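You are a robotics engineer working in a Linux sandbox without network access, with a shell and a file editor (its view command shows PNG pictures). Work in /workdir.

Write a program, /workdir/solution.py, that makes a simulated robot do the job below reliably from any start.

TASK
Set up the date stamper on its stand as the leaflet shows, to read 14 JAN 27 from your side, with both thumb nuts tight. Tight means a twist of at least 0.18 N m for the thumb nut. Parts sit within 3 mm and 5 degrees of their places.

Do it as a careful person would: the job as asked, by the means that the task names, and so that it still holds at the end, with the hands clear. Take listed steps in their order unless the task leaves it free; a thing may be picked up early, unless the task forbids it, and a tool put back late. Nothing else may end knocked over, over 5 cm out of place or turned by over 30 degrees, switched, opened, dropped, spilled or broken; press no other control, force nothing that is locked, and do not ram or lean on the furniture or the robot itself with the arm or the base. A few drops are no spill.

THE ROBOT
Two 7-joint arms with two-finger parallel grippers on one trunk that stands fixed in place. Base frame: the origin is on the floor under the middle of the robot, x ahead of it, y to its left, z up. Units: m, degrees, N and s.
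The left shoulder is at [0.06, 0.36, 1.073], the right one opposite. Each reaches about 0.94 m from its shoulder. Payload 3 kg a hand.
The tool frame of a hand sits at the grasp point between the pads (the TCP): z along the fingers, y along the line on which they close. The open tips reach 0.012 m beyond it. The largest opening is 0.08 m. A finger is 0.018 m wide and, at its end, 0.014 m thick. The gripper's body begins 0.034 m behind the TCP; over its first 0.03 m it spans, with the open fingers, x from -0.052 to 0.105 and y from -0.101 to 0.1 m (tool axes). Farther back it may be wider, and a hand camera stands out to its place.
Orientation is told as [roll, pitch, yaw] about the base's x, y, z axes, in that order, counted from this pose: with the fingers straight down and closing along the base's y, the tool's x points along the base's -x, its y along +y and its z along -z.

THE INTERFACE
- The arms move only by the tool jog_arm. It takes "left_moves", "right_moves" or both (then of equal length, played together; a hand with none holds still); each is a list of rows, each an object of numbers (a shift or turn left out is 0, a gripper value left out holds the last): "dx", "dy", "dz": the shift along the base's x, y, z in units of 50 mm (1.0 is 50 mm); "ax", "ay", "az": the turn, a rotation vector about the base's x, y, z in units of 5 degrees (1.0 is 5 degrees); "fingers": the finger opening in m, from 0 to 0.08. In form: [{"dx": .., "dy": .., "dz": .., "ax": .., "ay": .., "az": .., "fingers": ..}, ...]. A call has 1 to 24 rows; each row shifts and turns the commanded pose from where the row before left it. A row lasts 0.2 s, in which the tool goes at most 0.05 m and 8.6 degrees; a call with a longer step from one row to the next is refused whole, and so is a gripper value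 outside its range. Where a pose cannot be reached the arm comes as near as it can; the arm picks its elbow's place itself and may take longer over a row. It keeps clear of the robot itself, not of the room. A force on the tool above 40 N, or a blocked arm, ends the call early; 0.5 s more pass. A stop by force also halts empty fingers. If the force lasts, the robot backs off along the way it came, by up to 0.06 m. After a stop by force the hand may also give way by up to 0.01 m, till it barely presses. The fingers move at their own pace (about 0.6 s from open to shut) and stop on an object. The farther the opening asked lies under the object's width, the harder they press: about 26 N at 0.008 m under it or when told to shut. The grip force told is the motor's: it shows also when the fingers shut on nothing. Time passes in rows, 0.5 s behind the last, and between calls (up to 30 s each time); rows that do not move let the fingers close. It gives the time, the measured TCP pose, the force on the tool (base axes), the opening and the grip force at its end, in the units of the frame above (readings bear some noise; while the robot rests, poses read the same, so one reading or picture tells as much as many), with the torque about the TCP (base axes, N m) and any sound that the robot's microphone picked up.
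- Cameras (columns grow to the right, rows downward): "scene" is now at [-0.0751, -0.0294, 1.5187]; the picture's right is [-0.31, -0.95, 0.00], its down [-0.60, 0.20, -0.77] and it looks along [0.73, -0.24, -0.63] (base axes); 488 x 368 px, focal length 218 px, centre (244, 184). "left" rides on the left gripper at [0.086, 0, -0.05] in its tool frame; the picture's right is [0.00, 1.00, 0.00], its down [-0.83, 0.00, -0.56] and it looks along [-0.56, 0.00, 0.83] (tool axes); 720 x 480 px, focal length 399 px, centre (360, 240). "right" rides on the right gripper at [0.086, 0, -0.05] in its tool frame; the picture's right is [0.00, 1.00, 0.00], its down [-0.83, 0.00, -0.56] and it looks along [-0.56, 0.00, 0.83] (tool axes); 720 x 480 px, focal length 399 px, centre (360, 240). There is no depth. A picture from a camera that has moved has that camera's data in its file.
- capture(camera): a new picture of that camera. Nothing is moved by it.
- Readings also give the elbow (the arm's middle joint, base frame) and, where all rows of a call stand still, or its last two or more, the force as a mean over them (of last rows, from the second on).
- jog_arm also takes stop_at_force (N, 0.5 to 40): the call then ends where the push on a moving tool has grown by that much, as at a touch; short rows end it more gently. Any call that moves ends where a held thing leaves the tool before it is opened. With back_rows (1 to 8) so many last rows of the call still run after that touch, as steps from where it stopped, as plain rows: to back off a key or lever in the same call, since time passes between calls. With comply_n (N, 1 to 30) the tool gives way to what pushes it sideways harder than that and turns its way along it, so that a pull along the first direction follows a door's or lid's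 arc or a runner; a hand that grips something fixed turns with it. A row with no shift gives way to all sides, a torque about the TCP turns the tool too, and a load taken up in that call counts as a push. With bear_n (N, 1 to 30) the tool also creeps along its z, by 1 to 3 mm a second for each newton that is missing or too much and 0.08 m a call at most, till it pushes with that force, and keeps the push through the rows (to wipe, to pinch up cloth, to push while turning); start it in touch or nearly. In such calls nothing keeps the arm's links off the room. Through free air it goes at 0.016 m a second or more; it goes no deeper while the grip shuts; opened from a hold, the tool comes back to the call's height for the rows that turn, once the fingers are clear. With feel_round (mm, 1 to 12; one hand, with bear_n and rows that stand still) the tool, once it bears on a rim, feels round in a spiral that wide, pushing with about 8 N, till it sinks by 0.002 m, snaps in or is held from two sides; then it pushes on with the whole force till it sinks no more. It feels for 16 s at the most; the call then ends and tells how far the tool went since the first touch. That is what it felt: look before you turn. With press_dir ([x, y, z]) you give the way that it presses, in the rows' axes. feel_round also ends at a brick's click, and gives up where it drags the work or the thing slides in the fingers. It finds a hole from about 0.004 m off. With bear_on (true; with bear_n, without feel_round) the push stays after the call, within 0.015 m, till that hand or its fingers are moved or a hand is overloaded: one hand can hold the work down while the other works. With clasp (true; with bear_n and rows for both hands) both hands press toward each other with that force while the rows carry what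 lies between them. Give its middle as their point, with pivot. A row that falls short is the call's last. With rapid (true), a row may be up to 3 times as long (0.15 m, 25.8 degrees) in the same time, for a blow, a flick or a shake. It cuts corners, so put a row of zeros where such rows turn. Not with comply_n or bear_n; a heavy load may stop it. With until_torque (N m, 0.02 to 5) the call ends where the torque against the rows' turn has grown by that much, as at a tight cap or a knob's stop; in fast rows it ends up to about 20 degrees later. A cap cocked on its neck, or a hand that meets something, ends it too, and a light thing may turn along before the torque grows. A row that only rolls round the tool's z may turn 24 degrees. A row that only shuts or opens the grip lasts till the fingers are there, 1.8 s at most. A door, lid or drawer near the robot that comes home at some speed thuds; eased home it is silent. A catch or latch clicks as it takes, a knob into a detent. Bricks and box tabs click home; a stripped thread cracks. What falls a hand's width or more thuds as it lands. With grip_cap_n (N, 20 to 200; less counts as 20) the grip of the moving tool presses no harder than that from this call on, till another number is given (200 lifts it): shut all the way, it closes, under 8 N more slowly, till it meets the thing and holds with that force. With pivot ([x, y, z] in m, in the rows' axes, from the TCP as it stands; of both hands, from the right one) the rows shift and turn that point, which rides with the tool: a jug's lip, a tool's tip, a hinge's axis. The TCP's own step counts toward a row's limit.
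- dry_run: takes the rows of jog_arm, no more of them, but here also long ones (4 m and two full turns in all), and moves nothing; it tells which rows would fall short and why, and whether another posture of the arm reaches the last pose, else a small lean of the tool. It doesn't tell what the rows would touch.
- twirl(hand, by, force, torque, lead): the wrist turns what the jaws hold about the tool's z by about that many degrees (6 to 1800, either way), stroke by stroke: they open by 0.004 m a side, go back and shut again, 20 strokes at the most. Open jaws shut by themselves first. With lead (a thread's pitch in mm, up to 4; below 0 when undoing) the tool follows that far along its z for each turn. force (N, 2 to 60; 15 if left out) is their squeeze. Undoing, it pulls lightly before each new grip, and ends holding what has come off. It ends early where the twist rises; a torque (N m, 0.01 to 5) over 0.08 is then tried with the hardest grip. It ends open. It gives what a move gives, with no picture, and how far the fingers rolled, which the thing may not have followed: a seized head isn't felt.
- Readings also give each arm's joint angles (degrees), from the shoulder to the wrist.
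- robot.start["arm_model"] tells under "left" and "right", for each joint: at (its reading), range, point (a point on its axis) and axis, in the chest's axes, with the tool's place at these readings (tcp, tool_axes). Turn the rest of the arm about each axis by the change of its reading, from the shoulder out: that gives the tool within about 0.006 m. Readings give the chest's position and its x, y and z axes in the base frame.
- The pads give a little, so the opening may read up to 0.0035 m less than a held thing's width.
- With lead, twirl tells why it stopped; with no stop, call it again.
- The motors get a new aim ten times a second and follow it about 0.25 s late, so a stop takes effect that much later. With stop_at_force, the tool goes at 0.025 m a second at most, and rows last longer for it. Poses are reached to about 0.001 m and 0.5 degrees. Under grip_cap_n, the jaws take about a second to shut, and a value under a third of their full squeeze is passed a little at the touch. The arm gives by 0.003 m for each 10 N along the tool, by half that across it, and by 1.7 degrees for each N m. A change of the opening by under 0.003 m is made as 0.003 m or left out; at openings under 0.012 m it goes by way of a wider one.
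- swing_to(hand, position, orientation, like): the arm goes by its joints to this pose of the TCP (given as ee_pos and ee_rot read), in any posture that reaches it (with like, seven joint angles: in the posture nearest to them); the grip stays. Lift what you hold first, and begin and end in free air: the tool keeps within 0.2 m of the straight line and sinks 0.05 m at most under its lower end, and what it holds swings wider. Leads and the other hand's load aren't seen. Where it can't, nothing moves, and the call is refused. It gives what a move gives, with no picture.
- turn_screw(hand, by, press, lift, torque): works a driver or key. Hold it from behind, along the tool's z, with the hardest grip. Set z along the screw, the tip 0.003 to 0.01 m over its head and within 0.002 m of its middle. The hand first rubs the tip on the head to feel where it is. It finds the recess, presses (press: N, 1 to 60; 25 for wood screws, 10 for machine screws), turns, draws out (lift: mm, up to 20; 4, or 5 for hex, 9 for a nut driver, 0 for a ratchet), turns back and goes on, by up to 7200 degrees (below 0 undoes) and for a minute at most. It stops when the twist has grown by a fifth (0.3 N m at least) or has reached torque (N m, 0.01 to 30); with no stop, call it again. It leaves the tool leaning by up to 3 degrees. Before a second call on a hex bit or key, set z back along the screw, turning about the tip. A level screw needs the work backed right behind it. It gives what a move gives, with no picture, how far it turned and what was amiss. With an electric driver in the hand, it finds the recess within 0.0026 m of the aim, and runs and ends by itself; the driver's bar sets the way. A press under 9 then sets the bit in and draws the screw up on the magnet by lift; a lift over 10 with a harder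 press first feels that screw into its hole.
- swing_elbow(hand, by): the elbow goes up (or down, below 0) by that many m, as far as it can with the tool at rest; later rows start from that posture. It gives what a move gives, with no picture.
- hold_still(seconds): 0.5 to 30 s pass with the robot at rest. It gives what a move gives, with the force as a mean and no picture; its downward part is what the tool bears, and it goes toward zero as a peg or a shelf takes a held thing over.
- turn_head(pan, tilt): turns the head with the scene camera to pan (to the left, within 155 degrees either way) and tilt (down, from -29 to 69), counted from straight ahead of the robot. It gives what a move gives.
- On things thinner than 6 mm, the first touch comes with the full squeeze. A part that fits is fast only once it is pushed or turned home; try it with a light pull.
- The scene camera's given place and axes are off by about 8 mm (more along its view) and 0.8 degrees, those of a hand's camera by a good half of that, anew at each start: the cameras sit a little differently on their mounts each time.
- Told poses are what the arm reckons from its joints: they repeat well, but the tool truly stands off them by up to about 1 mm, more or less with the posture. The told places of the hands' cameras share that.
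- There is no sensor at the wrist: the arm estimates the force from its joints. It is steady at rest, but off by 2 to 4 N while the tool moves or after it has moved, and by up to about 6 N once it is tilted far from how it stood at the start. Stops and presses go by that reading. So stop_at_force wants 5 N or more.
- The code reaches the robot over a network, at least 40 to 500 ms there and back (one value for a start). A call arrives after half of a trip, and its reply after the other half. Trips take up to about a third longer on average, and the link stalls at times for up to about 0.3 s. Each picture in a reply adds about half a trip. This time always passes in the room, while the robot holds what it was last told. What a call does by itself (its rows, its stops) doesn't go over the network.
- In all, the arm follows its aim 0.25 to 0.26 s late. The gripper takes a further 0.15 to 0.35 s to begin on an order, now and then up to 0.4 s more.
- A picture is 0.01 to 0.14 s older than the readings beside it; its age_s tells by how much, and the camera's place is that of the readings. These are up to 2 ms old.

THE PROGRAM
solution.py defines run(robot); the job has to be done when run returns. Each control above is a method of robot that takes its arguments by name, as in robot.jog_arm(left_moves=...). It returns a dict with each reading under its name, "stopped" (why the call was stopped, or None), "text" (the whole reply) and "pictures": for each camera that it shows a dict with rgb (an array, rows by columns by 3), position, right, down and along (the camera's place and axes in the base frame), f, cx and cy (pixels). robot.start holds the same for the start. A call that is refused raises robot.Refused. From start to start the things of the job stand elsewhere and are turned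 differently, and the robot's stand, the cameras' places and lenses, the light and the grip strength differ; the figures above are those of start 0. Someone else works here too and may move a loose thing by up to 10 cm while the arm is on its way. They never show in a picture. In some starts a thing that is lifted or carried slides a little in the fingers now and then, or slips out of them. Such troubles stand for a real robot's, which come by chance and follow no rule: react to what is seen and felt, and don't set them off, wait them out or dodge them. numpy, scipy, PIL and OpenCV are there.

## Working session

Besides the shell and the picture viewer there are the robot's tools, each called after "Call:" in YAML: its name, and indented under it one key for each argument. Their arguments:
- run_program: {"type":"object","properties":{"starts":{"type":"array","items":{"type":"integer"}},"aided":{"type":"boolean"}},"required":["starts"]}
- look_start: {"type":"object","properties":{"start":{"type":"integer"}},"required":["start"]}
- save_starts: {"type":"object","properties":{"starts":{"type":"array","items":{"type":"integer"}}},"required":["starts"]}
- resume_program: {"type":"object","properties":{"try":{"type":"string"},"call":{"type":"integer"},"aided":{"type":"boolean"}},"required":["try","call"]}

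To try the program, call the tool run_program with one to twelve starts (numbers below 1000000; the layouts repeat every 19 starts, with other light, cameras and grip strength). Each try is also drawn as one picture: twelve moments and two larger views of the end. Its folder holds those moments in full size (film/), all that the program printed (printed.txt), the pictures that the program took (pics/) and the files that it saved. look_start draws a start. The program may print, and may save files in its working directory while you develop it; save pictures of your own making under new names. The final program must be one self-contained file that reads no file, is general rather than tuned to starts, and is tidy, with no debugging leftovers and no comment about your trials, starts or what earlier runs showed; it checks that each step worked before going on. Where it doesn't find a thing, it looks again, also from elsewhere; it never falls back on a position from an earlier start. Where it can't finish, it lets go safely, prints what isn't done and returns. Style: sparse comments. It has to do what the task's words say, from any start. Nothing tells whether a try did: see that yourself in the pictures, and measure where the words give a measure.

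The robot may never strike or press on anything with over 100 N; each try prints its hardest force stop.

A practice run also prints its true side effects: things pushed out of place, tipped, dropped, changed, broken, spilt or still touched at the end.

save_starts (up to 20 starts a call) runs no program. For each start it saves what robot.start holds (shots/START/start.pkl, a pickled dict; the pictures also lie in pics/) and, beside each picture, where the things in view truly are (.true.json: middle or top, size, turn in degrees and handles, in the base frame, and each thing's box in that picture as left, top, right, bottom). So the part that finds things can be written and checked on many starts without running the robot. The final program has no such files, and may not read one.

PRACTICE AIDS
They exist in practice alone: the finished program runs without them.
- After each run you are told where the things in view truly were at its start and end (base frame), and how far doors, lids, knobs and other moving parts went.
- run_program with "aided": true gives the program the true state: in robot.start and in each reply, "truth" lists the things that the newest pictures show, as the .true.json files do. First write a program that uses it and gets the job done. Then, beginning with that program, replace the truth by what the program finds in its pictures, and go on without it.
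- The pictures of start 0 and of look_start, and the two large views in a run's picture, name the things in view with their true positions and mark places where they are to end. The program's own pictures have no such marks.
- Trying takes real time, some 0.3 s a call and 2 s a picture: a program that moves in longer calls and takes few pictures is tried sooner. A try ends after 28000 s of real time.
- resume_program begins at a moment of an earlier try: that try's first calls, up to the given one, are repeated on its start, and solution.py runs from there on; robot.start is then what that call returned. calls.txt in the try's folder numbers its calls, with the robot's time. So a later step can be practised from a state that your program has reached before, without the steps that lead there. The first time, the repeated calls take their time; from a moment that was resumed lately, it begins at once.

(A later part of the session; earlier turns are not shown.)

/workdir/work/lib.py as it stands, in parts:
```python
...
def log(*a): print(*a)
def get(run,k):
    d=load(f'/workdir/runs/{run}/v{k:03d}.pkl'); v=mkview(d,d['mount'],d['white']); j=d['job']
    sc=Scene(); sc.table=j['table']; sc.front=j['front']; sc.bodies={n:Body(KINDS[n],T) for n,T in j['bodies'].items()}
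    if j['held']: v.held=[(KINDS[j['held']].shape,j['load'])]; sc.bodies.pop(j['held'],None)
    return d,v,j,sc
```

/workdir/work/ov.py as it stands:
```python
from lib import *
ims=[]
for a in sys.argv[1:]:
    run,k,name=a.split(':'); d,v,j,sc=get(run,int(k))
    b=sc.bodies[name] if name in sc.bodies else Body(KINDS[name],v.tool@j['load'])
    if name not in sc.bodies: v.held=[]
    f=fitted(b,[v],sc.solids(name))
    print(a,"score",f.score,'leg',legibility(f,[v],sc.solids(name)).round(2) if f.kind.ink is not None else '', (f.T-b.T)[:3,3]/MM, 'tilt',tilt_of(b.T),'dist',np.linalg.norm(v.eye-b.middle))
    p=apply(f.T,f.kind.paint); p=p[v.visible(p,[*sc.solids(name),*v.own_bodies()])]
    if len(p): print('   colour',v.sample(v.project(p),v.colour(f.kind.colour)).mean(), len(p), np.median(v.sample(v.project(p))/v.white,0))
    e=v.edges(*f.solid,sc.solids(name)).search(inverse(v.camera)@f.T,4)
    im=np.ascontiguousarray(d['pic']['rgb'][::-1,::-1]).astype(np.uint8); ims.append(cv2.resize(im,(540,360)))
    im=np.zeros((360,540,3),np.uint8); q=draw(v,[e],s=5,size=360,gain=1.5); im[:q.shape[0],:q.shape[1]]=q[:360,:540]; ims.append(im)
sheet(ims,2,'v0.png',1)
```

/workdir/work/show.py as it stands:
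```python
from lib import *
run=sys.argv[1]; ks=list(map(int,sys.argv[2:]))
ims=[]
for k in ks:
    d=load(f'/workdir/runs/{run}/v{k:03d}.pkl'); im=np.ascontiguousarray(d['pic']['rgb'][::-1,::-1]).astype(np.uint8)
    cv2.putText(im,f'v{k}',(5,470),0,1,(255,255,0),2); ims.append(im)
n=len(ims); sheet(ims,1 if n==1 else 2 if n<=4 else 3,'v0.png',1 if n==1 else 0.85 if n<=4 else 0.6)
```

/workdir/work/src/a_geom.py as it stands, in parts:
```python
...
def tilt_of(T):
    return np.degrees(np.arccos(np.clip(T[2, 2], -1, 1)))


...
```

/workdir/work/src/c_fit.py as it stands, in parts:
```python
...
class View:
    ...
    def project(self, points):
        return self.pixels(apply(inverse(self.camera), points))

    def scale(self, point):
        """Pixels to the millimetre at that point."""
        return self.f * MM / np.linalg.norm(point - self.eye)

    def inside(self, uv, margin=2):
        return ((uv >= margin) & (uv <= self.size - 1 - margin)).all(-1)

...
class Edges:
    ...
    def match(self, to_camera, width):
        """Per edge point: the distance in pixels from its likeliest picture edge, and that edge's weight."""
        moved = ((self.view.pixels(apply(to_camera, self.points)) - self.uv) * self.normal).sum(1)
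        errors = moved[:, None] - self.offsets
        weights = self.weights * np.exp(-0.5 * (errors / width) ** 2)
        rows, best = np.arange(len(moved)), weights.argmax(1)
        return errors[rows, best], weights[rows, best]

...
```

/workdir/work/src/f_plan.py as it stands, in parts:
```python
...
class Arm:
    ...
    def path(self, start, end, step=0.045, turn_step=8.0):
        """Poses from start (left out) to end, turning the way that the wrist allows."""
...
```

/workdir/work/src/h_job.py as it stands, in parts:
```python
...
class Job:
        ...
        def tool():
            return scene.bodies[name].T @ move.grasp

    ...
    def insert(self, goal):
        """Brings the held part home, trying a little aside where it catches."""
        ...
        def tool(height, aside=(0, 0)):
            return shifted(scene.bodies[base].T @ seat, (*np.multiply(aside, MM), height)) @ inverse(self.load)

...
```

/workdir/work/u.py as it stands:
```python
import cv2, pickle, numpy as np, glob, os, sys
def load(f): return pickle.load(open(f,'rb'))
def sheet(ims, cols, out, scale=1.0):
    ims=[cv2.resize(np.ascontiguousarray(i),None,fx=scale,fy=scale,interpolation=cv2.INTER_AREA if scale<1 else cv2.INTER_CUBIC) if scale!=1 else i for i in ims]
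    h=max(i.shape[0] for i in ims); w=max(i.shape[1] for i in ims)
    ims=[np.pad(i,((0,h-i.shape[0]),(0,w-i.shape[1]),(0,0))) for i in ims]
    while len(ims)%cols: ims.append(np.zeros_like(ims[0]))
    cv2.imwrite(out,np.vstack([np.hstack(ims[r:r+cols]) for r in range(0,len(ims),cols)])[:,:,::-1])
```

Call:
run_program:
  starts: [23,27,33,34,36,37]

```text
start 23: the program ran to its end; ended at 927 s after 502 calls; force stops 0; side effects: none; picture: runs/024_start23/film.png
truly, at the start (base frame, m): stamp stand middle [0.734, -0.314, 0.747], turned -102.0 degrees; type frame middle [0.625, -0.305, 0.752], turned -90.0 degrees; month block middle [0.794, -0.189, 0.745], turned -23.0 degrees; day block middle [0.598, -0.11, 0.745], turned -41.0 degrees; year block middle [0.788, 0.026, 0.745], turned 49.0 degrees; stamp handle middle [0.733, -0.556, 0.757], turned -125.0 degrees; thumb nut middle [0.572, -0.294, 0.736], turned 39.0 degrees; thumb nut middle [0.711, -0.448, 0.736], turned -56.0 degrees; year block middle [0.672, -0.04, 0.753], turned -90.0 degrees; pressing arm middle [0.625, 0.196, 0.751], turned -90.0 degrees; day block middle [0.672, -0.15, 0.753], turned -90.0 degrees; type board middle [0.7, -0.095, 0.734], turned -90.0 degrees; timer knob middle [0.74, 0.12, 0.738], turned -55.0 degrees; month block middle [0.727, -0.095, 0.753], turned -90.0 degrees; hinge pin middle [0.749, 0.21, 0.755], turned -90.0 degrees; pin rest middle [0.749, 0.21, 0.743], turned -90.0 degrees
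truly, at the end (base frame, m): stamp stand middle [0.734, -0.314, 0.747], turned -102.0 degrees; type frame middle [0.735, -0.313, 0.782], turned -102.0 degrees; month block middle [0.734, -0.313, 0.771], turned -103.0 degrees; day block middle [0.74, -0.285, 0.771], turned -102.0 degrees; year block middle [0.728, -0.342, 0.771], turned -103.0 degrees; stamp handle middle [0.735, -0.313, 0.814], turned 78.0 degrees; thumb nut middle [0.747, -0.255, 0.8], turned -172.0 degrees; thumb nut middle [0.722, -0.372, 0.799], turned -42.0 degrees; heating strip middle [0.62, 0.455, 0.748], turned -90.0 degrees; strip rest middle [0.62, 0.455, 0.738], turned -90.0 degrees; insulating bar middle [0.615, 0.665, 0.736], turned -90.0 degrees; pressing arm middle [0.625, 0.196, 0.751], turned -90.0 degrees; sealing machine body middle [0.76, 0.41, 0.781], turned -90.0 degrees
Looking again: the first nut is not where it was
The stamper is set up, and both nuts are tight.

start 27: the program ran to its end; ended at 787 s after 448 calls; force stops 0; side effects: none; picture: runs/024_start27/film.png
truly, at the start (base frame, m): stamp stand middle [0.733, -0.363, 0.747], turned -70.0 degrees; type frame middle [0.613, -0.284, 0.752], turned -89.0 degrees; month block middle [0.777, -0.078, 0.745], turned 79.0 degrees; day block middle [0.672, -0.23, 0.745], turned 8.0 degrees; year block middle [0.776, 0.036, 0.745], turned 36.0 degrees; stamp handle middle [0.768, -0.63, 0.757], turned -166.0 degrees; thumb nut middle [0.699, -0.51, 0.736], turned 44.0 degrees; thumb nut middle [0.749, -0.542, 0.736], turned 77.0 degrees; year block middle [0.672, -0.04, 0.753], turned -90.0 degrees; month block middle [0.727, -0.095, 0.753], turned -90.0 degrees; day block middle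 [0.672, -0.15, 0.753], turned -90.0 degrees; type board middle [0.7, -0.095, 0.734], turned -90.0 degrees; timer knob middle [0.74, 0.12, 0.738], turned -55.0 degrees; pressing arm middle [0.625, 0.196, 0.751], turned -90.0 degrees; hinge pin middle [0.749, 0.21, 0.755], turned -90.0 degrees; pin rest middle [0.749, 0.21, 0.743], turned -90.0 degrees
truly, at the end (base frame, m): stamp stand middle [0.733, -0.363, 0.747], turned -70.0 degrees; type frame middle [0.733, -0.363, 0.782], turned 110.0 degrees; month block middle [0.733, -0.363, 0.771], turned -71.0 degrees; day block middle [0.723, -0.335, 0.771], turned -71.0 degrees; year block middle [0.743, -0.39, 0.771], turned -71.0 degrees; stamp handle middle [0.733, -0.362, 0.814], turned 110.0 degrees; thumb nut middle [0.712, -0.306, 0.799], turned -133.0 degrees; thumb nut middle [0.753, -0.419, 0.799], turned 135.0 degrees; heating strip middle [0.62, 0.455, 0.748], turned -90.0 degrees; strip rest middle [0.62, 0.455, 0.738], turned -90.0 degrees; insulating bar middle [0.615, 0.665, 0.736], turned -90.0 degrees; pressing arm middle [0.625, 0.196, 0.751], turned -90.0 degrees; sealing machine body middle [0.76, 0.41, 0.781], turned -90.0 degrees
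The stamper is set up, and both nuts are tight.

start 33: the program ran to its end; ended at 801 s after 436 calls; force stops 0; side effects: none; picture: runs/024_start33/film.png
truly, at the start (base frame, m): stamp stand middle [0.756, -0.347, 0.747], turned -98.0 degrees; type frame middle [0.635, -0.381, 0.752], turned 118.0 degrees; month block middle [0.603, -0.062, 0.745], turned 9.0 degrees; day block middle [0.836, -0.016, 0.745], turned -11.0 degrees; year block middle [0.8, -0.194, 0.745], turned 137.0 degrees; stamp handle middle [0.634, -0.537, 0.757], turned -40.0 degrees; thumb nut middle [0.603, -0.219, 0.736], turned 19.0 degrees; thumb nut middle [0.688, -0.657, 0.736], turned -53.0 degrees; year block middle [0.672, -0.04, 0.753], turned -90.0 degrees; month block middle [0.727, -0.095, 0.753], turned -90.0 degrees; type board middle [0.7, -0.095, 0.734], turned -90.0 degrees; timer knob middle [0.74, 0.12, 0.738], turned -55.0 degrees; day block middle [0.672, -0.15, 0.753], turned -90.0 degrees; pressing arm middle [0.625, 0.196, 0.751], turned -90.0 degrees; hinge pin middle [0.749, 0.21, 0.755], turned -90.0 degrees; pin rest middle [0.749, 0.21, 0.743], turned -90.0 degrees
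truly, at the end (base frame, m): stamp stand middle [0.756, -0.347, 0.747], turned -98.0 degrees; type frame middle [0.756, -0.347, 0.782], turned -98.0 degrees; month block middle [0.757, -0.346, 0.771], turned -98.0 degrees; day block middle [0.761, -0.317, 0.771], turned -98.0 degrees; year block middle [0.752, -0.376, 0.771], turned -98.0 degrees; stamp handle middle [0.757, -0.346, 0.814], turned 82.0 degrees; thumb nut middle [0.748, -0.406, 0.799], turned -77.0 degrees; thumb nut middle [0.765, -0.287, 0.799], turned 85.0 degrees; heating strip middle [0.62, 0.455, 0.748], turned -90.0 degrees; strip rest middle [0.62, 0.455, 0.738], turned -90.0 degrees; insulating bar middle [0.615, 0.665, 0.736], turned -90.0 degrees; pressing arm middle [0.625, 0.196, 0.751], turned -90.0 degrees; sealing machine body middle [0.76, 0.41, 0.781], turned -90.0 degrees
The stamper is set up, and both nuts are tight.

start 34: the program ran to its end; ended at 607 s after 275 calls; force stops 0; side effects: none; picture: runs/024_start34/film.png
truly, at the start (base frame, m): stamp stand middle [0.768, -0.326, 0.747], turned -90.0 degrees; type frame middle [0.6, -0.367, 0.752], turned -91.0 degrees; month block middle [0.855, 0.009, 0.745], turned 9.0 degrees; day block middle [0.781, -0.166, 0.745], turned 146.0 degrees; year block middle [0.661, -0.251, 0.745], turned -59.0 degrees; stamp handle middle [0.692, -0.635, 0.757], turned 89.0 degrees; thumb nut middle [0.679, -0.373, 0.736], turned 9.0 degrees; thumb nut middle [0.769, -0.49, 0.736], turned -19.0 degrees; pressing arm middle [0.625, 0.196, 0.751], turned -90.0 degrees; year block middle [0.672, -0.04, 0.753], turned -90.0 degrees; timer knob middle [0.74, 0.12, 0.738], turned -55.0 degrees; day block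 middle [0.672, -0.15, 0.753], turned -90.0 degrees; type board middle [0.7, -0.095, 0.734], turned -90.0 degrees; month block middle [0.727, -0.095, 0.753], turned -90.0 degrees; hinge pin middle [0.749, 0.21, 0.755], turned -90.0 degrees; pin rest middle [0.749, 0.21, 0.743], turned -90.0 degrees
truly, at the end (base frame, m): stamp stand middle [0.768, -0.326, 0.747], turned -90.0 degrees; type frame middle [0.768, -0.326, 0.782], turned -90.0 degrees; month block middle [0.768, -0.326, 0.771], turned -90.0 degrees; day block middle [0.768, -0.297, 0.771], turned -90.0 degrees; year block middle [0.679, -0.186, 0.746], turned 90.0 degrees; stamp handle middle [0.692, -0.635, 0.757], turned 89.0 degrees; thumb nut middle [0.679, -0.373, 0.736], turned 9.0 degrees; thumb nut middle [0.769, -0.49, 0.736], turned -19.0 degrees; heating strip middle [0.62, 0.455, 0.748], turned -90.0 degrees; strip rest middle [0.62, 0.455, 0.738], turned -90.0 degrees; insulating bar middle [0.615, 0.665, 0.736], turned -90.0 degrees; pressing arm middle [0.625, 0.196, 0.751], turned -90.0 degrees; sealing machine body middle [0.76, 0.41, 0.781], turned -90.0 degrees
Looking again: the arm was stopped (stopped in row 4 (right hand): the held thing left the tool; the commanded pose is now the measured one)
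Looking again: the year is not where it was
Looking again: the year is not where it was
Looking again: the year is not where it was
Looking again: the year is not where it was
Looking again: the year is not where it was
Looking again: the year is not where it was
Not done: the year is not seated; the handle is not seated; the first nut is not seated; the second nut is not seated; the first nut is not tight; the second nut is not tight

start 36: the program ran to its end; ended at 557 s after 258 calls; force stops 0; side effects: ds day on the floor; picture: runs/024_start36/film.png
truly, at the start (base frame, m): stamp stand middle [0.673, -0.436, 0.747], turned 83.0 degrees; type frame middle [0.589, -0.185, 0.752], turned 76.0 degrees; month block middle [0.84, -0.006, 0.745], turned -70.0 degrees; day block middle [0.595, -0.019, 0.745], turned -55.0 degrees; year block middle [0.703, -0.263, 0.745], turned 17.0 degrees; stamp handle middle [0.84, -0.553, 0.757], turned -6.0 degrees; thumb nut middle [0.589, -0.506, 0.736], turned 154.0 degrees; thumb nut middle [0.692, -0.653, 0.736], turned -111.0 degrees; year block middle [0.672, -0.04, 0.753], turned -90.0 degrees; day block middle [0.672, -0.15, 0.753], turned -90.0 degrees; month block middle [0.727, -0.095, 0.753], turned -90.0 degrees; type board middle [0.7, -0.095, 0.734], turned -90.0 degrees; timer knob middle [0.74, 0.12, 0.738], turned -55.0 degrees; pressing arm middle [0.625, 0.196, 0.751], turned -90.0 degrees; hinge pin middle [0.749, 0.21, 0.755], turned -90.0 degrees; pin rest middle [0.749, 0.21, 0.743], turned -90.0 degrees
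truly, at the end (base frame, m): stamp stand middle [0.673, -0.436, 0.747], turned 83.0 degrees; type frame middle [0.673, -0.435, 0.782], turned -97.0 degrees; month block middle [0.84, -0.006, 0.745], turned -70.0 degrees; day block middle [0.334, -0.479, 0.015], turned 13.0 degrees; year block middle [0.703, -0.263, 0.745], turned 17.0 degrees; stamp handle middle [0.84, -0.553, 0.757], turned -6.0 degrees; thumb nut middle [0.589, -0.506, 0.736], turned 154.0 degrees; thumb nut middle [0.692, -0.653, 0.736], turned -111.0 degrees; heating strip middle [0.62, 0.455, 0.748], turned -90.0 degrees; strip rest middle [0.62, 0.455, 0.738], turned -90.0 degrees; insulating bar middle [0.615, 0.665, 0.736], turned -90.0 degrees; pressing arm middle [0.625, 0.196, 0.751], turned -90.0 degrees; sealing machine body middle [0.76, 0.41, 0.781], turned -90.0 degrees
Looking again: the arm was stopped (stopped in row 8 (right hand): the held thing left the tool; the commanded pose is now the measured one)
Looking again: the day is not where it was
Looking again: the arm was stopped (stopped in row 4 (right hand): the held thing left the tool; the commanded pose is now the measured one)
Looking again: not found: day
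Looking again: not found: day
Looking again: not found: day
Looking again: not found: day
Not done: the day is not seated; the month is not seated; the year is not seated; the handle is not seated; the first nut is not seated; the second nut is not seated; the first nut is not tight; the second nut is not tight

start 37: the program ran to its end; ended at 367 s after 183 calls; force stops 0; side effects: none; picture: runs/024_start37/film.png
truly, at the start (base frame, m): stamp stand middle [0.776, -0.299, 0.747], turned -92.0 degrees; type frame middle [0.633, -0.271, 0.752], turned 165.0 degrees; month block middle [0.831, -0.019, 0.745], turned 101.0 degrees; day block middle [0.594, -0.081, 0.745], turned 94.0 degrees; year block middle [0.681, -0.056, 0.753], turned -86.0 degrees; stamp handle middle [0.709, -0.641, 0.757], turned 28.0 degrees; thumb nut middle [0.611, -0.411, 0.736], turned -31.0 degrees; thumb nut middle [0.734, -0.44, 0.736], turned 51.0 degrees; year block middle [0.663, -0.011, 0.753], turned -88.0 degrees; pressing arm middle [0.625, 0.196, 0.751], turned -90.0 degrees; day block middle [0.667, -0.121, 0.753], turned -88.0 degrees; type board middle [0.693, -0.065, 0.734], turned -88.0 degrees; month block middle [0.72, -0.065, 0.753], turned -88.0 degrees; timer knob middle [0.74, 0.12, 0.738], turned -55.0 degrees; hinge pin middle [0.749, 0.21, 0.755], turned -90.0 degrees; pin rest middle [0.749, 0.21, 0.743], turned -90.0 degrees
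truly, at the end (base frame, m): stamp stand middle [0.776, -0.299, 0.747], turned -92.0 degrees; type frame middle [0.776, -0.299, 0.782], turned -92.0 degrees; month block middle [0.908, -0.011, 0.74], turned 94.0 degrees; day block middle [0.777, -0.27, 0.771], turned -92.0 degrees; year block middle [0.681, -0.056, 0.753], turned -86.0 degrees; stamp handle middle [0.709, -0.641, 0.757], turned 28.0 degrees; thumb nut middle [0.611, -0.411, 0.736], turned -31.0 degrees; thumb nut middle [0.734, -0.44, 0.736], turned 51.0 degrees; heating strip middle [0.62, 0.455, 0.748], turned -90.0 degrees; strip rest middle [0.62, 0.455, 0.738], turned -90.0 degrees; insulating bar middle [0.615, 0.665, 0.736], turned -90.0 degrees; pressing arm middle [0.625, 0.196, 0.751], turned -90.0 degrees; sealing machine body middle [0.76, 0.41, 0.781], turned -90.0 degrees
Looking again: the month is not where it was
Looking again: there is no way to take the month to its place
Looking again: there is no way to take the month to its place
Looking again: there is no way to take the month to its place
Looking again: there is no way to take the month to its place
Looking again: there is no way to take the month to its place
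Looking again: there is no way to take the month to its place
Not done: the month is not seated; the year is not seated; the handle is not seated; the first nut is not seated; the second nut is not seated; the first nut is not tight; the second nut is not tight
```

```bash
cd /workdir/runs; F='confirm \(leaflet\|board\|spare\|first\|second\|handle\|stand\)'; echo == 36; grep -v "$F" 024_start36/log.txt | cut -c1-200 | sed -n 1,70p; echo == 37;  grep -v "$F" 024_start37/log.txt | cut -c1-200 | sed -n 18,50p
```

```text
== 36
v7 right camera [-4.74  1.54 -1.87  0.47 -0.   -0.26] [109.84 108.96 101.54]
v7 table 729.71 front 0.55 leaflet 0.68; stand 0.65; board 0.57; frame 0.71; handle 0.56; day 0.79; month 0.78; first nut 0.63; second nut 0.62; spare day 0.63; spare month 0.75; year 0.63; spare year
v7 FRAME 0.41 right lean 0.00 0.03 seat
v8     confirm frame 0.67 [ 0.07 -1.23 -0.01] 0.01
v9     confirm frame 0.63 [ 0.2  -0.07 -0.05] 0.07
v9   grip 39.80 29.70 [-0.8  0.  -0.8]
v10   in hand 0.64 [0.98 0.1  0.29] 0.15
v11     held 0.67 [-0.14 -0.02  0.18] 0.36 0.67 [-0.15 -0.02  0.18] 0.40
v11   STOPPED: stopped in row 8 (right hand): the held thing left the tool; the commanded pose is now the measured one [ 611.2 -255.3  795.2] [-1.6  1.1 -2.2]
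v11 SURPRISE the arm was stopped (stopped in row 8 (right hand): the held thing left the tool; the commanded pose is now the measured one)
v19     confirm day 0.79 [-0.34 -0.09  0.  ] 0.56
v19     confirm month 0.76 [-0.57 -0.08 -0.  ] 0.34
v19     confirm year 0.62 [-0.4  -0.08 -0.01] 0.23
v19 table 729.71 front 0.55 leaflet 0.68; stand 0.66; board 0.58; handle 0.56; day 0.79; month 0.76; first nut 0.65; second nut 0.62; spare day 0.66; spare month 0.76; year 0.62; spare year 0.69; fram
v19 FRAME 4.29 right lean 10.85 0.06 seat
v20     confirm frame 0.69 [ 0.23 -0.48 -0.  ] 0.01
v21     confirm frame 0.67 [-0.1  -0.28 -0.01] 0.03
v21   grip 39.80 30.00 [-2.5  0.4 -0.4]
v22   in hand 0.66 [0.53 0.14 0.9 ] 0.25
v23     held 0.63 [-0.09  0.07 -0.02] 0.53 0.64 [-0.09  0.08 -0.03] 0.58
v24     held 0.70 [-0.03 -0.15  3.08] 0.29 0.71 [-0.02 -0.15  3.12] 0.29
v25     held 0.71 [ 0.02 -0.02  0.13] 0.17 0.71 [ 0.02 -0.02  0.14] 0.18
v25   sunk [0.12 0.09 0.18] [-0.5  0.5 -3. ]
v26     confirm frame 0.68 [ 0.37  0.3  -0.  ] 0.03
v26 DAY 0.58 right lean 0.00 0.06 seat
v27     confirm day 0.64 [ 1.2  -1.32 -0.  ] 0.83
v28     confirm day 0.00 [0. 0. 0.] 0.00
v28 SURPRISE the day is not where it was
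v36     confirm month 0.77 [ 0.23 -0.25  0.  ] 0.10
v36     confirm year 0.63 [ 0.06  0.03 -0.  ] 0.31
v36     confirm frame 0.69 [-0.09 -0.15 -0.  ] 0.01
v36 table 729.71 front 0.55 leaflet 0.69; stand 0.69; board 0.58; handle 0.57; month 0.77; first nut 0.66; second nut 0.61; spare day 0.62; spare month 0.74; year 0.63; spare year 0.62; frame 0.69; da
v36 DAY 18.39 right lean 26.00 55.00 [ 0.61 -0.22  0.73]
v37     confirm day 0.63 [ 0.24 -0.9  -0.01] 0.47
v38     confirm day 0.60 [-1.39  1.81 -0.01] 4.13
v38   grip 21.30 29.70 [ 0.3 -0.8 -2.2]
v39   in hand 0.53 [2.19 0.33 0.1 ] 4.55
v40     held 0.65 [ 0.01 -0.06  0.06] 0.14 0.67 [ 0.66 -0.06  2.11] 4.06
v40   STOPPED: stopped in row 4 (right hand): the held thing left the tool; the commanded pose is now the measured one [ 609.9 -225.1  775.8] [ 1.9 -3.5 -0.7]
v40 SURPRISE the arm was stopped (stopped in row 4 (right hand): the held thing left the tool; the commanded pose is now the measured one)
v48     confirm month 0.79 [-0.06  0.28  0.  ] 0.26
v48     confirm year 0.61 [ 0.12 -0.06 -0.  ] 0.19
v48     confirm frame 0.70 [ 0.06 -0.    0.02] 0.02
v56     confirm month 0.77 [-0.1  -0.52 -0.  ] 0.15
v56     confirm year 0.77 [-0.2  -0.19  0.  ] 0.66
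v56     confirm frame 0.72 [-0.17  0.17  0.03] 0.03
v56 table 729.71 front 0.55 leaflet 0.69; stand 0.68; board 0.54; handle 0.53; month 0.77; first nut 0.62; second nut 0.61; spare day 0.73; spare month 0.75; year 0.77; spare year 0.68; frame 0.72;
v56 SURPRISE not found: day
v64     confirm month 0.79 [0.1  0.46 0.  ] 0.18
v64     confirm year 0.64 [ 0.3   0.6  -0.01] 0.46
v64     confirm frame 0.69 [ 0.13 -0.18 -0.01] 0.02
v72     confirm month 0.76 [-0.18 -0.5  -0.  ] 0.06
v72     confirm year 0.77 [-0.28 -0.54 -0.  ] 0.70
v72     confirm frame 0.72 [-0.09  0.21  0.02] 0.04
v72 table 729.71 front 0.55 leaflet 0.69; stand 0.70; board 0.53; handle 0.51; month 0.76; first nut 0.65; second nut 0.60; spare day 0.70; spare month 0.74; year 0.77; spare year 0.68; frame 0.72;
v72 SURPRISE not found: day
v80     confirm month 0.77 [-0.02  0.23  0.  ] 0.09
v80     confirm year 0.64 [0.05 0.07 0.  ] 0.62
v80     confirm frame 0.70 [ 0.12 -0.26 -0.01] 0.07
v88     confirm month 0.75 [ 0.12 -0.15 -0.01] 0.26
v88     confirm year 0.75 [-0.3  -0.43  0.  ] 0.18
v88     confirm frame 0.69 [-0.16  0.22  0.02] 0.05
v88 table 729.71 front 0.55 leaflet 0.69; stand 0.65; board 0.55; handle 0.51; month 0.75; first nut 0.61; second nut 0.60; spare day 0.70; spare month 0.71; year 0.75; spare year 0.68; frame 0.69;
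v88 SURPRISE not found: day
v96     confirm month 0.78 [0.32 0.65 0.  ] 0.19
v96     confirm year 0.62 [ 0.52  0.66 -0.01] 0.01
v96     confirm frame 0.71 [ 0.04 -0.01  0.07] 0.01
v104     confirm month 0.77 [-0.36 -0.48 -0.  ] 0.37
v104     confirm year 0.76 [-0.29 -0.28  0.  ] 0.29
v104     confirm frame 0.71 [-0.04 -0.07  0.  ] 0.04
== 37
v18     held 0.65 [ 0.03  0.   -0.02] 0.12 0.65 [ 0.06  0.   -0.  ] 0.23
v19     held 0.67 [ 0.05 -0.   -0.04] 0.20 0.67 [ 0.09 -0.   -0.01] 0.33
v19     confirm frame 0.72 [0.11 0.25 0.01] 0.04
v20     held 0.66 [ 0.03 -0.02 -0.02] 0.13 0.66 [ 0.06 -0.02 -0.01] 0.22
v20     confirm frame 0.74 [-0.09  0.19  0.  ] 0.00
v20   sunk [ 0.23 -0.15  0.13] [1.4 0.5 1.2]
v21     confirm day 0.68 [ 0.26 -0.25  0.  ] 0.13
v21 MONTH 15.91 right lean 25.00 25.00 [ 0.68 -0.21  0.73]
v22     confirm month 0.00 [0. 0. 0.] 0.00
v22 SURPRISE the month is not where it was
v22   short by [0.  1.5 1.5] 0.39 [-26.2, 19.0, 5.9, 107.9, -7.1, 64.9, -16.9] 
v30     confirm year 0.60 [ 0.21 -0.08 -0.  ] 0.41
v30     confirm frame 0.73 [ 0.44 -0.96  0.01] 0.12
v30     confirm day 0.88 [-0.18  0.23 -0.  ] 0.74
v30 table 729.52 front 0.55 leaflet 0.69; stand 0.72; board 0.62; handle 0.60; first nut 0.66; second nut 0.65; spare day 0.78; spare month 0.75; year 0.60; spare year 0.76; frame 0.73; day 0.88; mont
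v30 SURPRISE there is no way to take the month to its place
v33   short by [-0.4  0.7 -1.3] 0.41 [-12.1, 29.1, 30.1, 99.4, -16.6, 56.1, -55.5] 
v38     confirm year 0.61 [-0.23  0.02  0.  ] 0.44
v38     confirm frame 0.72 [ 0.01 -0.05  0.01] 0.08
v38     confirm day 0.87 [-0.15 -0.12  0.  ] 0.03
v38     confirm month 0.61 [0.03 0.41 0.01] 0.49
v38 table 729.52 front 0.55 leaflet 0.69; stand 0.71; board 0.61; handle 0.59; first nut 0.67; second nut 0.61; spare day 0.77; spare month 0.77; year 0.61; spare year 0.76; frame 0.72; day 0.87; mont
v38 SURPRISE there is no way to take the month to its place
v42   short by [-1.5  0.1  0.8] 0.30 [12.1, 39.5, 14.5, 75.1, -9.8, 66.7, 27.5] 
v46     confirm year 0.59 [ 0.24 -0.1   0.  ] 0.18
v46     confirm frame 0.73 [0.03 0.01 0.01] 0.04
v46     confirm day 0.86 [0.17 0.17 0.  ] 0.10
v46     confirm month 0.62 [ 0.04 -0.53  0.01] 0.30
v46 table 729.52 front 0.55 leaflet 0.68; stand 0.72; board 0.60; handle 0.58; first nut 0.61; second nut 0.62; spare day 0.78; spare month 0.77; year 0.59; spare year 0.75; frame 0.73; day 0.86; mont
v46 SURPRISE there is no way to take the month to its place
v54     confirm year 0.60 [-0.16  0.07 -0.  ] 0.71
v54     confirm frame 0.71 [ 0.   -0.1   0.01] 0.03
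v54     confirm day 0.88 [-0.03 -0.15 -0.  ] 0.09
```

```bash
cd /workdir/runs; F='confirm \(leaflet\|board\|spare\|first\|second\|handle\|stand\|frame\|day\|month\)'; echo == 34; grep -v "$F" 024_start34/log.txt | cut -c1-200 | sed -n '/YEAR/,$p' | head -50; grep -B4 -A1 SURPRISE 024_start23/log.txt | cut -c1-200
```

```text
== 34
v33 YEAR 2.58 right lean 0.00 0.05 seat
v34     confirm year 0.72 [ 0.57 -0.7  -0.  ] 0.27
v35     confirm year 0.69 [ 0.27 -0.05 -0.  ] 0.29
v35   grip 20.30 19.80 [0.8 0.3 0.3]
v36   in hand 0.61 [-0.1   0.22  0.87] 0.37
v37     held 0.66 [0.18 0.04 0.16] 0.67 0.67 [0.3  0.03 0.21] 1.10
v37   STOPPED: stopped in row 4 (right hand): the held thing left the tool; the commanded pose is now the measured one [ 660.9 -250.6  829.6] [0.1 0.8 0.7]
v37 SURPRISE the arm was stopped (stopped in row 4 (right hand): the held thing left the tool; the commanded pose is now the measured one)
v42   short by [-1.3 -0.5 -0.6] 0.28 [2.4, 27.6, 0.2, 93.6, -0.3, 58.5, 2.7] 
v45 table 730.08 front 0.55 leaflet 0.75; stand 0.81; board 0.62; handle 0.70; first nut 0.70; second nut 0.67; spare day 0.85; spare month 0.91; spare year 0.87; frame 0.76; day 0.93; month 0.94; yea
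v45 YEAR 23.82 right lean 11.00 60.00 [ 0.62 -0.22  0.73]
v46     confirm year 0.29 [-0.21  1.45 -0.  ] 2.39
v46 SURPRISE the year is not where it was
v54 table 730.08 front 0.55 leaflet 0.73; stand 0.79; board 0.67; handle 0.66; first nut 0.69; second nut 0.64; spare day 0.85; spare month 0.91; spare year 0.87; frame 0.75; day 0.97; month 0.91; yea
v54 YEAR 57.85 right lean 0.00 0.00 [ 0.62 -0.22  0.76]
v55     confirm year 0.25 [-0.72  2.79  0.  ] 0.77
v55 SURPRISE the year is not where it was
v63 table 730.08 front 0.55 leaflet 0.76; stand 0.81; board 0.65; handle 0.70; first nut 0.70; second nut 0.68; spare day 0.84; spare month 0.89; spare year 0.83; frame 0.77; day 0.97; month 0.96; yea
v63 YEAR 27.82 right lean 11.00 60.00 [ 0.62 -0.22  0.73]
v64     confirm year 0.23 [-0.55 -0.52 -0.  ] 0.86
v64 SURPRISE the year is not where it was
v72 table 730.08 front 0.55 leaflet 0.76; stand 0.82; board 0.65; handle 0.69; first nut 0.70; second nut 0.70; spare day 0.82; spare month 0.89; spare year 0.84; frame 0.77; day 0.94; month 0.97; yea
v72 YEAR 31.82 right lean 11.00 60.00 [ 0.62 -0.22  0.73]
v73     confirm year 0.25 [ 1.98 -2.95  0.  ] 9.25
v73 SURPRISE the year is not where it was
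v81 table 730.08 front 0.55 leaflet 0.76; stand 0.84; board 0.64; handle 0.65; first nut 0.72; second nut 0.72; spare day 0.86; spare month 0.90; spare year 0.80; frame 0.77; day 0.95; month 0.98; yea
v81 YEAR 61.85 right lean 0.00 0.00 [ 0.62 -0.22  0.76]
v81   short by [ 1.18 -0.57 -1.47] 0.67 [-24.7, 48.9, 43.4, 103.1, -44.8, 47.4, -39.5] 
v82     confirm year 0.28 [-0.88  3.33  0.  ] 4.19
v82 SURPRISE the year is not where it was
v88   short by [-1.3  0.4 -0.9] 0.37 [-45.5, 40.0, 37.1, 82.2, -25.3, 66.1, -4.9] 
v90 table 730.08 front 0.55 leaflet 0.75; stand 0.84; board 0.64; handle 0.71; first nut 0.69; second nut 0.71; spare day 0.85; spare month 0.91; spare year 0.84; frame 0.78; day 0.95; month 0.98; yea
v90 YEAR 31.59 right lean 9.00 9.00 [ 0.68 -0.24  0.74]
v91     confirm year 0.00 [0. 0. 0.] 0.00
v91 SURPRISE the year is not where it was
v64     confirm handle 0.71 [ 0.23  0.11 -0.  ] 0.10
v64 FIRST NUT 0.00 right lean 0.00 0.07 seat
v64   short by [-1.37  0.8  -0.04] 0.26 [-46.5, 24.4, 51.8, 133.0, -33.5, 36.1, -149.5] 
v65     confirm first nut 0.00 [0. 0. 0.] 0.00
v65 SURPRISE the first nut is not where it was
v73     confirm leaflet 0.68 [-0.06  0.06  0.02] 0.07
```

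```bash
cd /workdir/work; python3 - <<'E'
from lib import *
ims=[]
for run,k in [('024_start36',27),('024_start36',28),('024_start36',37),('024_start36',40),('024_start37',22),('024_start23',65),('024_start34',46),('024_start34',55),('024_start34',91)]:
    d=load(f'../runs/{run}/v{k:03d}.pkl'); im=np.ascontiguousarray(np.clip(d['pic']['rgb'][::-1,::-1]*1.3,0,255)).astype(np.uint8)
    cv2.putText(im,f'{run[4:]} v{k}',(5,470),0,1,(255,255,0),2); ims.append(im)
sheet(ims,3,'v0.png',0.65)
for run,k,n in [('024_start36',27,'day'),('024_start36',37,'day'),('024_start37',22,'month'),('024_start37',31,'month'),('024_start23',65,'first nut'),('024_start23',74,'first nut'),('024_start34',46,'year'),('024_start34',55,'year'),('024_start34',91,'year')]:
    d,v,j,sc=get(run,k); b=sc.bodies[n]; print(run,k,n,b.middle*1000,tilt_of(b.T),'up axis in body',b.T[2,:3],'tool',d['p']*1000)
E
```

```text
024_start36 27 day [593.15 -18.41 745.21] 0.0025526522776688106 up axis in body [-0.  0.  1.] tool [592.6 -18.4 788.8]
024_start36 37 day [674.24  28.87 739.55] 81.00118195424517 up axis in body [-0.    0.99  0.16] tool [663.   26.7 779.7]
024_start37 22 month [830.63 -18.01 745.02] 0.00018806096738161767 up axis in body [0. 0. 1.] tool [827.1 -18.9 788.6]
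024_start37 31 month [907.33 -10.76 739.36] 80.9987429347743 up axis in body [0.   0.99 0.16] tool [ 599.7 -579.4  959.6]
024_start23 65 first nut [ 571.87 -294.3   736.05] 0.0007102709169516396 up axis in body [ 0. -0.  1.] tool [ 571.7 -294.5  769.5]
024_start23 74 first nut [ 581.4  -265.5   736.05] 0.0004693581309256391 up axis in body [ 0. -0.  1.] tool [ 581.9 -265.3  770.9]
024_start34 46 year [ 679.34 -188.91  739.92] 81.00085592181925 up axis in body [0.   0.99 0.16] tool [ 678.1 -199.6  781.3]
024_start34 55 year [ 677.71 -197.18  745.58] 179.9994253132957 up axis in body [-0. -0. -1.] tool [ 678.3 -197.2  788.9]
024_start34 91 year [ 679.58 -188.75  739.92] 81.00159925848332 up axis in body [0.   0.99 0.16] tool [ 677.9 -196.1  780.3]
```

View /workdir/work/v0.png

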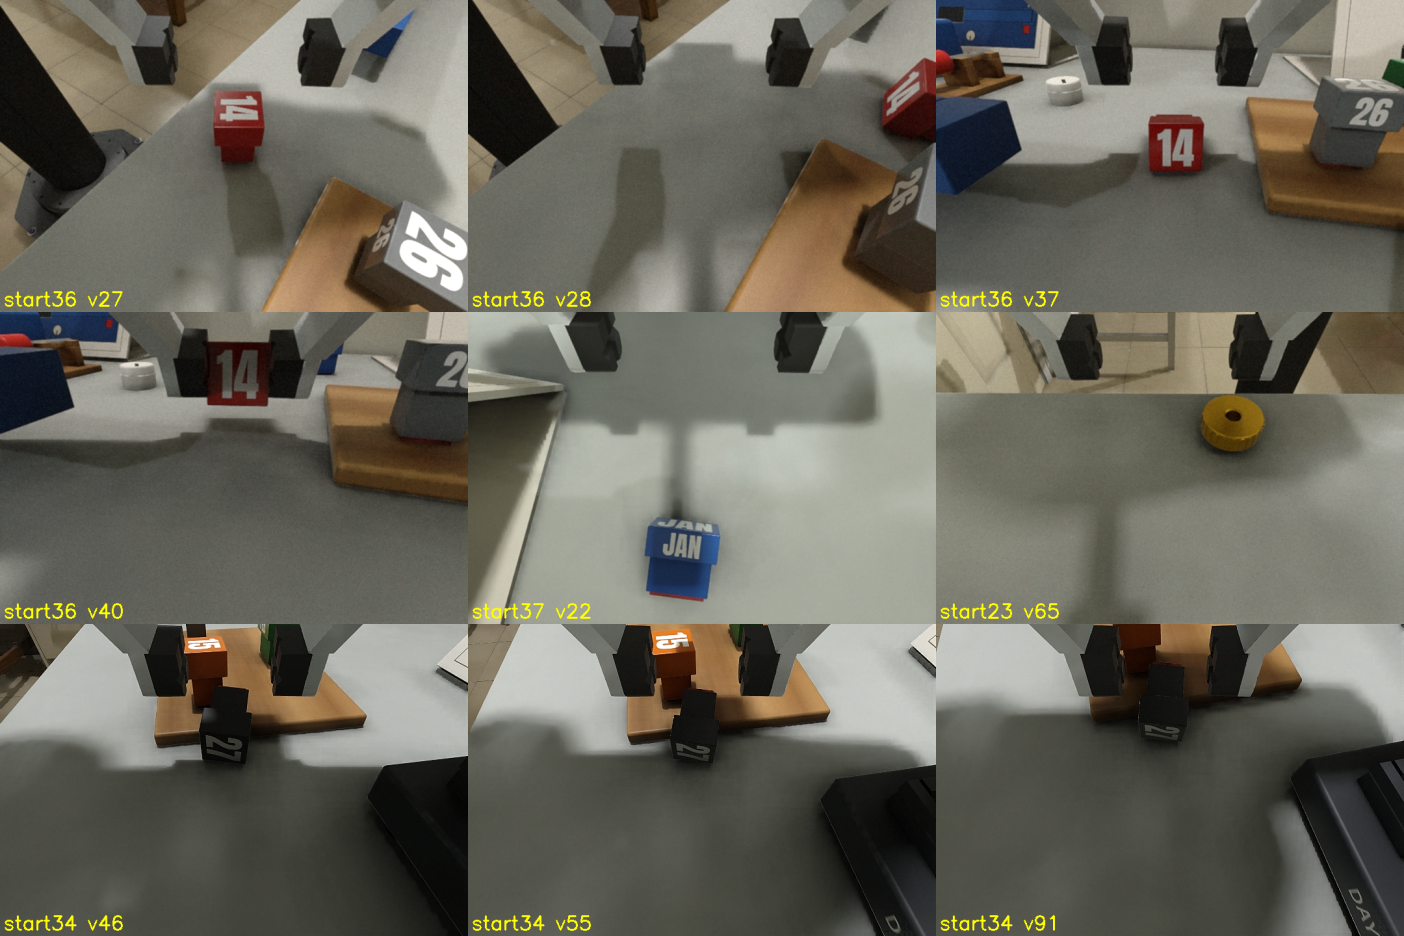

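```bash
cd /workdir/runs/024_start36; ls film | head -20; sed -n 105,135p calls.txt; cd /workdir/work; python3 show.py 024_start36 39 40 41 42
```

```text
00_0s.png
01_25s.png
02_74s.png
03_90s.png
04_120s.png
05_156s.png
06_196s.png
07_243s.png
08_315s.png
09_374s.png
10_472s.png
11_557s.png
105 210.4 s jog_arm
106 211.9 s jog_arm
107 212.2 s capture
108 213.6 s jog_arm
109 216.6 s jog_arm
110 216.8 s capture
111 218.3 s jog_arm
112 220.0 s jog_arm
113 220.2 s capture
114 221.9 s jog_arm
115 222.1 s capture
116 223.8 s jog_arm
117 229.1 s jog_arm
118 230.4 s jog_arm
119 232.3 s jog_arm
120 234.7 s jog_arm
121 239.8 s jog_arm
122 240.0 s capture
123 242.5 s jog_arm
124 242.7 s capture
125 245.2 s jog_arm
126 245.4 s capture
127 249.1 s jog_arm
128 249.3 s capture
129 252.9 s jog_arm
130 253.2 s capture
131 255.6 s jog_arm
132 255.8 s capture
133 258.3 s jog_arm
134 258.5 s capture
135 262.2 s jog_arm
```

View /workdir/work/v0.png

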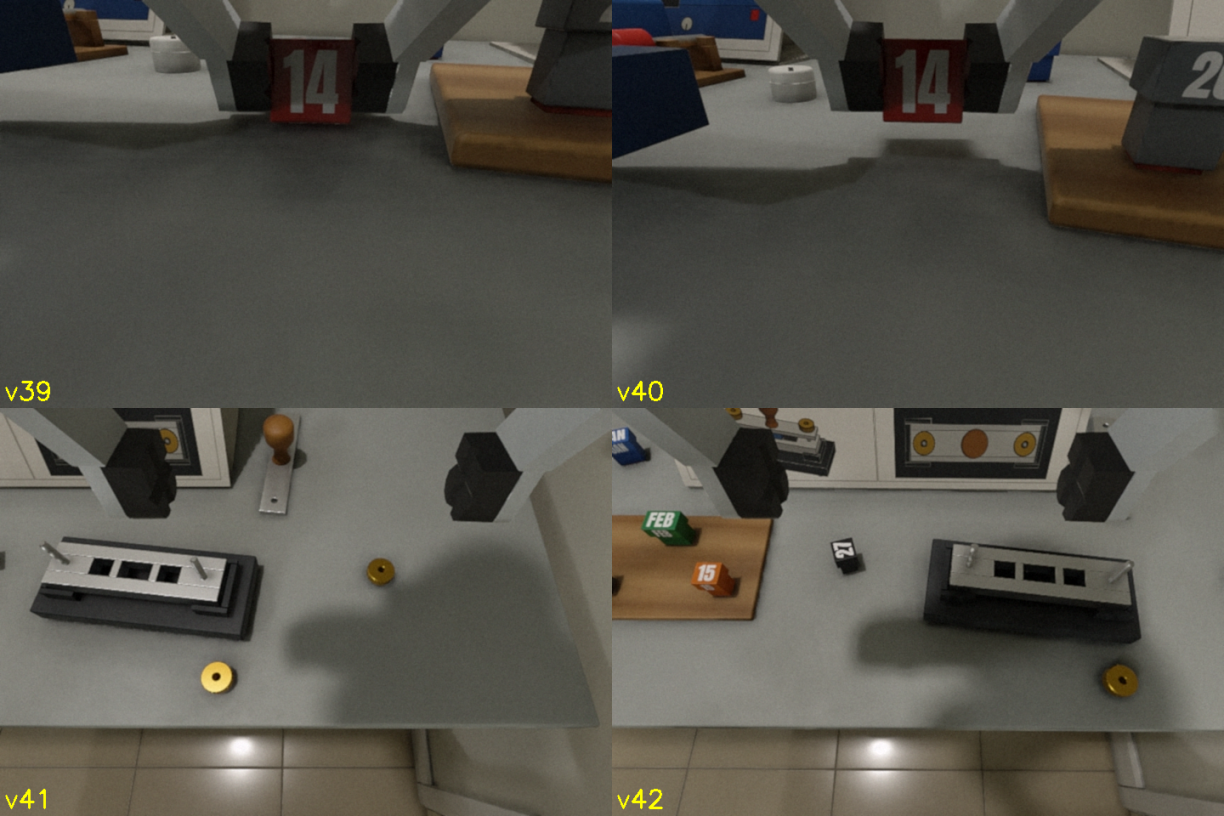

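```bash
cd /workdir/work; python3 - <<'E'
from lib import *
import re
for run in sorted(glob.glob('../runs/02*')):
    f=run+'/log.txt' if os.path.exists(run+'/log.txt') else run+'/printed.txt'
    r=run.split('/')[-1]
    for l in open(f):
        m=re.match(r'v(\d+)\s+STOPPED: stopped in row (\d+).*left the tool.*?(\[.*?\])',l)
        if m:
            k=int(m[1]); d,v,j,sc=get(r,k); n=j['held']
            out=''
            for kk in range(k+1,k+12):
                try: d2,v2,j2,s2=get(r,kk)
                except: break
                if n is None: n=[x for x in sc.bodies if x not in s2.bodies]; n=n[0] if n else None
                if kk>k+8 and n in s2.bodies: b=s2.bodies[n]; out=f'{b.middle*1000} tilt {tilt_of(b.T):.0f}'; break
            print(r,k,n,'row',m[2],'stop at',m[3],'from',d['p']*1000,'z',d['R'][:,2],'->',out)
E
grep -h "held" ../runs/024_*/log.txt ../runs/023_*/log.txt | python3 -c "
import sys,re
for l in sys.stdin:
    m=re.findall(r'-?\d+\.?\d*',l.split('held')[1])
    if len(m)==10:
        m=list(map(float,m))
        if max(map(abs,m[1:4]))>1.2 or m[4]>2 or m[5]>m[0]+0.05: print(l.strip())
"
```

```text
020_start1 10 frame row 4 stop at [ 621.5 -280.7  759.4] from [ 621.2 -280.5  744.2] z [-0.  0. -1.] -> 
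020_start1 49 month row 6 stop at [ 750.1 -223.3  847.5] from [ 737.  -147.3  784.8] z [ 0.  0. -1.] -> [ 746.05 -202.42  745.03] tilt 0
v19     held 0.68 [ 0.13 -0.07  2.04] 0.48 0.68 [ 0.27 -0.07  2.12] 0.98
v31     held 0.33 [ 0.03  0.03 -0.2 ] 0.13 0.70 [0.21 0.04 4.54] 0.78
v24     held 0.70 [-0.03 -0.15  3.08] 0.29 0.71 [-0.02 -0.15  3.12] 0.29
v40     held 0.33 [ 0.02  0.   -0.5 ] 0.11 0.66 [-0.28  0.01  4.08] 1.06Traceback (most recent call last):
  File "<stdin>", line 6, in <module>
FileNotFoundError: [Errno 2] No such file or directory: '../runs/021_start6/printed.txt'
```

```bash
cd /workdir/work; python3 - <<'E'
from lib import *
import re
for run in sorted(glob.glob('../runs/02[34]*')):
    f=run+'/log.txt'
    r=run.split('/')[-1]
    for l in open(f):
        m=re.match(r'v(\d+)\s+STOPPED: stopped in row (\d+).*left the tool.*?(\[.*?\])',l)
        if m:
            k=int(m[1]); d,v,j,sc=get(r,k); n=j['held']
            out=''
            for kk in range(k+9,k+12):
                try: d2,v2,j2,s2=get(r,kk)
                except: break
                if n in s2.bodies: b=s2.bodies[n]; out=f'{b.middle*1000} tilt {tilt_of(b.T):.0f}'; break
            print(r,k,n,'row',m[2],'stop at',m[3],'from',d['p']*1000,'z',d['R'][:,2],'->',out)
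E
grep -n "held.* [2-4]\.[0-9]*\] [0-9.]*$" ../runs/02[34]_*/log.txt | cut -c1-160; python3 ov.py 024_start34:39:frame >/dev/null; python3 - <<'E'
import sys; sys.path.insert(0,'/workdir/work')
from lib import *
ims=[]
d,v,j,sc=get('024_start34',46); b=sc.bodies['year']
for k in list(range(38,46))+[46,55]:
    d,v,_,_=get('024_start34',k); uv=v.project(b.middle); r=int(32*v.scale(b.middle))
    if v.inside(uv):
        im=np.pad(v.rgb,((200,200),(200,200),(0,0)))[int(uv[1])+200-r:int(uv[1])+200+r,int(uv[0])+200-r:int(uv[0])+200+r]
        ims.append(np.clip(cv2.resize(im.astype(np.uint8),(300,300),interpolation=cv2.INTER_CUBIC)*1.6,0,255).astype(np.uint8)[::-1,::-1])
sheet(ims,4,'/workdir/work/v0.png')
E
```

```text
023_start7 89 None row 4 stop at [ 620.6 -324.7  761.6] from [ 620.  -325.2  746.8] z [ 0.   -0.01 -1.  ] -> 
024_start34 37 year row 4 stop at [ 660.9 -250.6  829.6] from [ 661.6 -250.2  776.8] z [ 0.  0. -1.] -> [ 679.34 -188.91  739.92] tilt 81
024_start36 11 frame row 8 stop at [ 611.2 -255.3  795.2] from [ 587.1 -185.   759.2] z [ 0.  0. -1.] -> [ 610.63 -238.55  755.15] tilt 11
024_start36 40 day row 4 stop at [ 609.9 -225.1  775.8] from [661.9  25.6 762.2] z [ 0.42  0.12 -0.9 ] -> 
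../runs/023_start7/log.txt:61:v40     held 0.33 [ 0.02  0.   -0.5 ] 0.11 0.66 [-0.28  0.01  4.08] 1.06
../runs/024_start34/log.txt:21:v19     held 0.68 [ 0.13 -0.07  2.04] 0.48 0.68 [ 0.27 -0.07  2.12] 0.98
../runs/024_start34/log.txt:41:v31     held 0.33 [ 0.03  0.03 -0.2 ] 0.13 0.70 [0.21 0.04 4.54] 0.78
../runs/024_start36/log.txt:30:v24     held 0.70 [-0.03 -0.15  3.08] 0.29 0.71 [-0.02 -0.15  3.12] 0.29
../runs/024_start36/log.txt:58:v40     held 0.65 [ 0.01 -0.06  0.06] 0.14 0.67 [ 0.66 -0.06  2.11] 4.06
```

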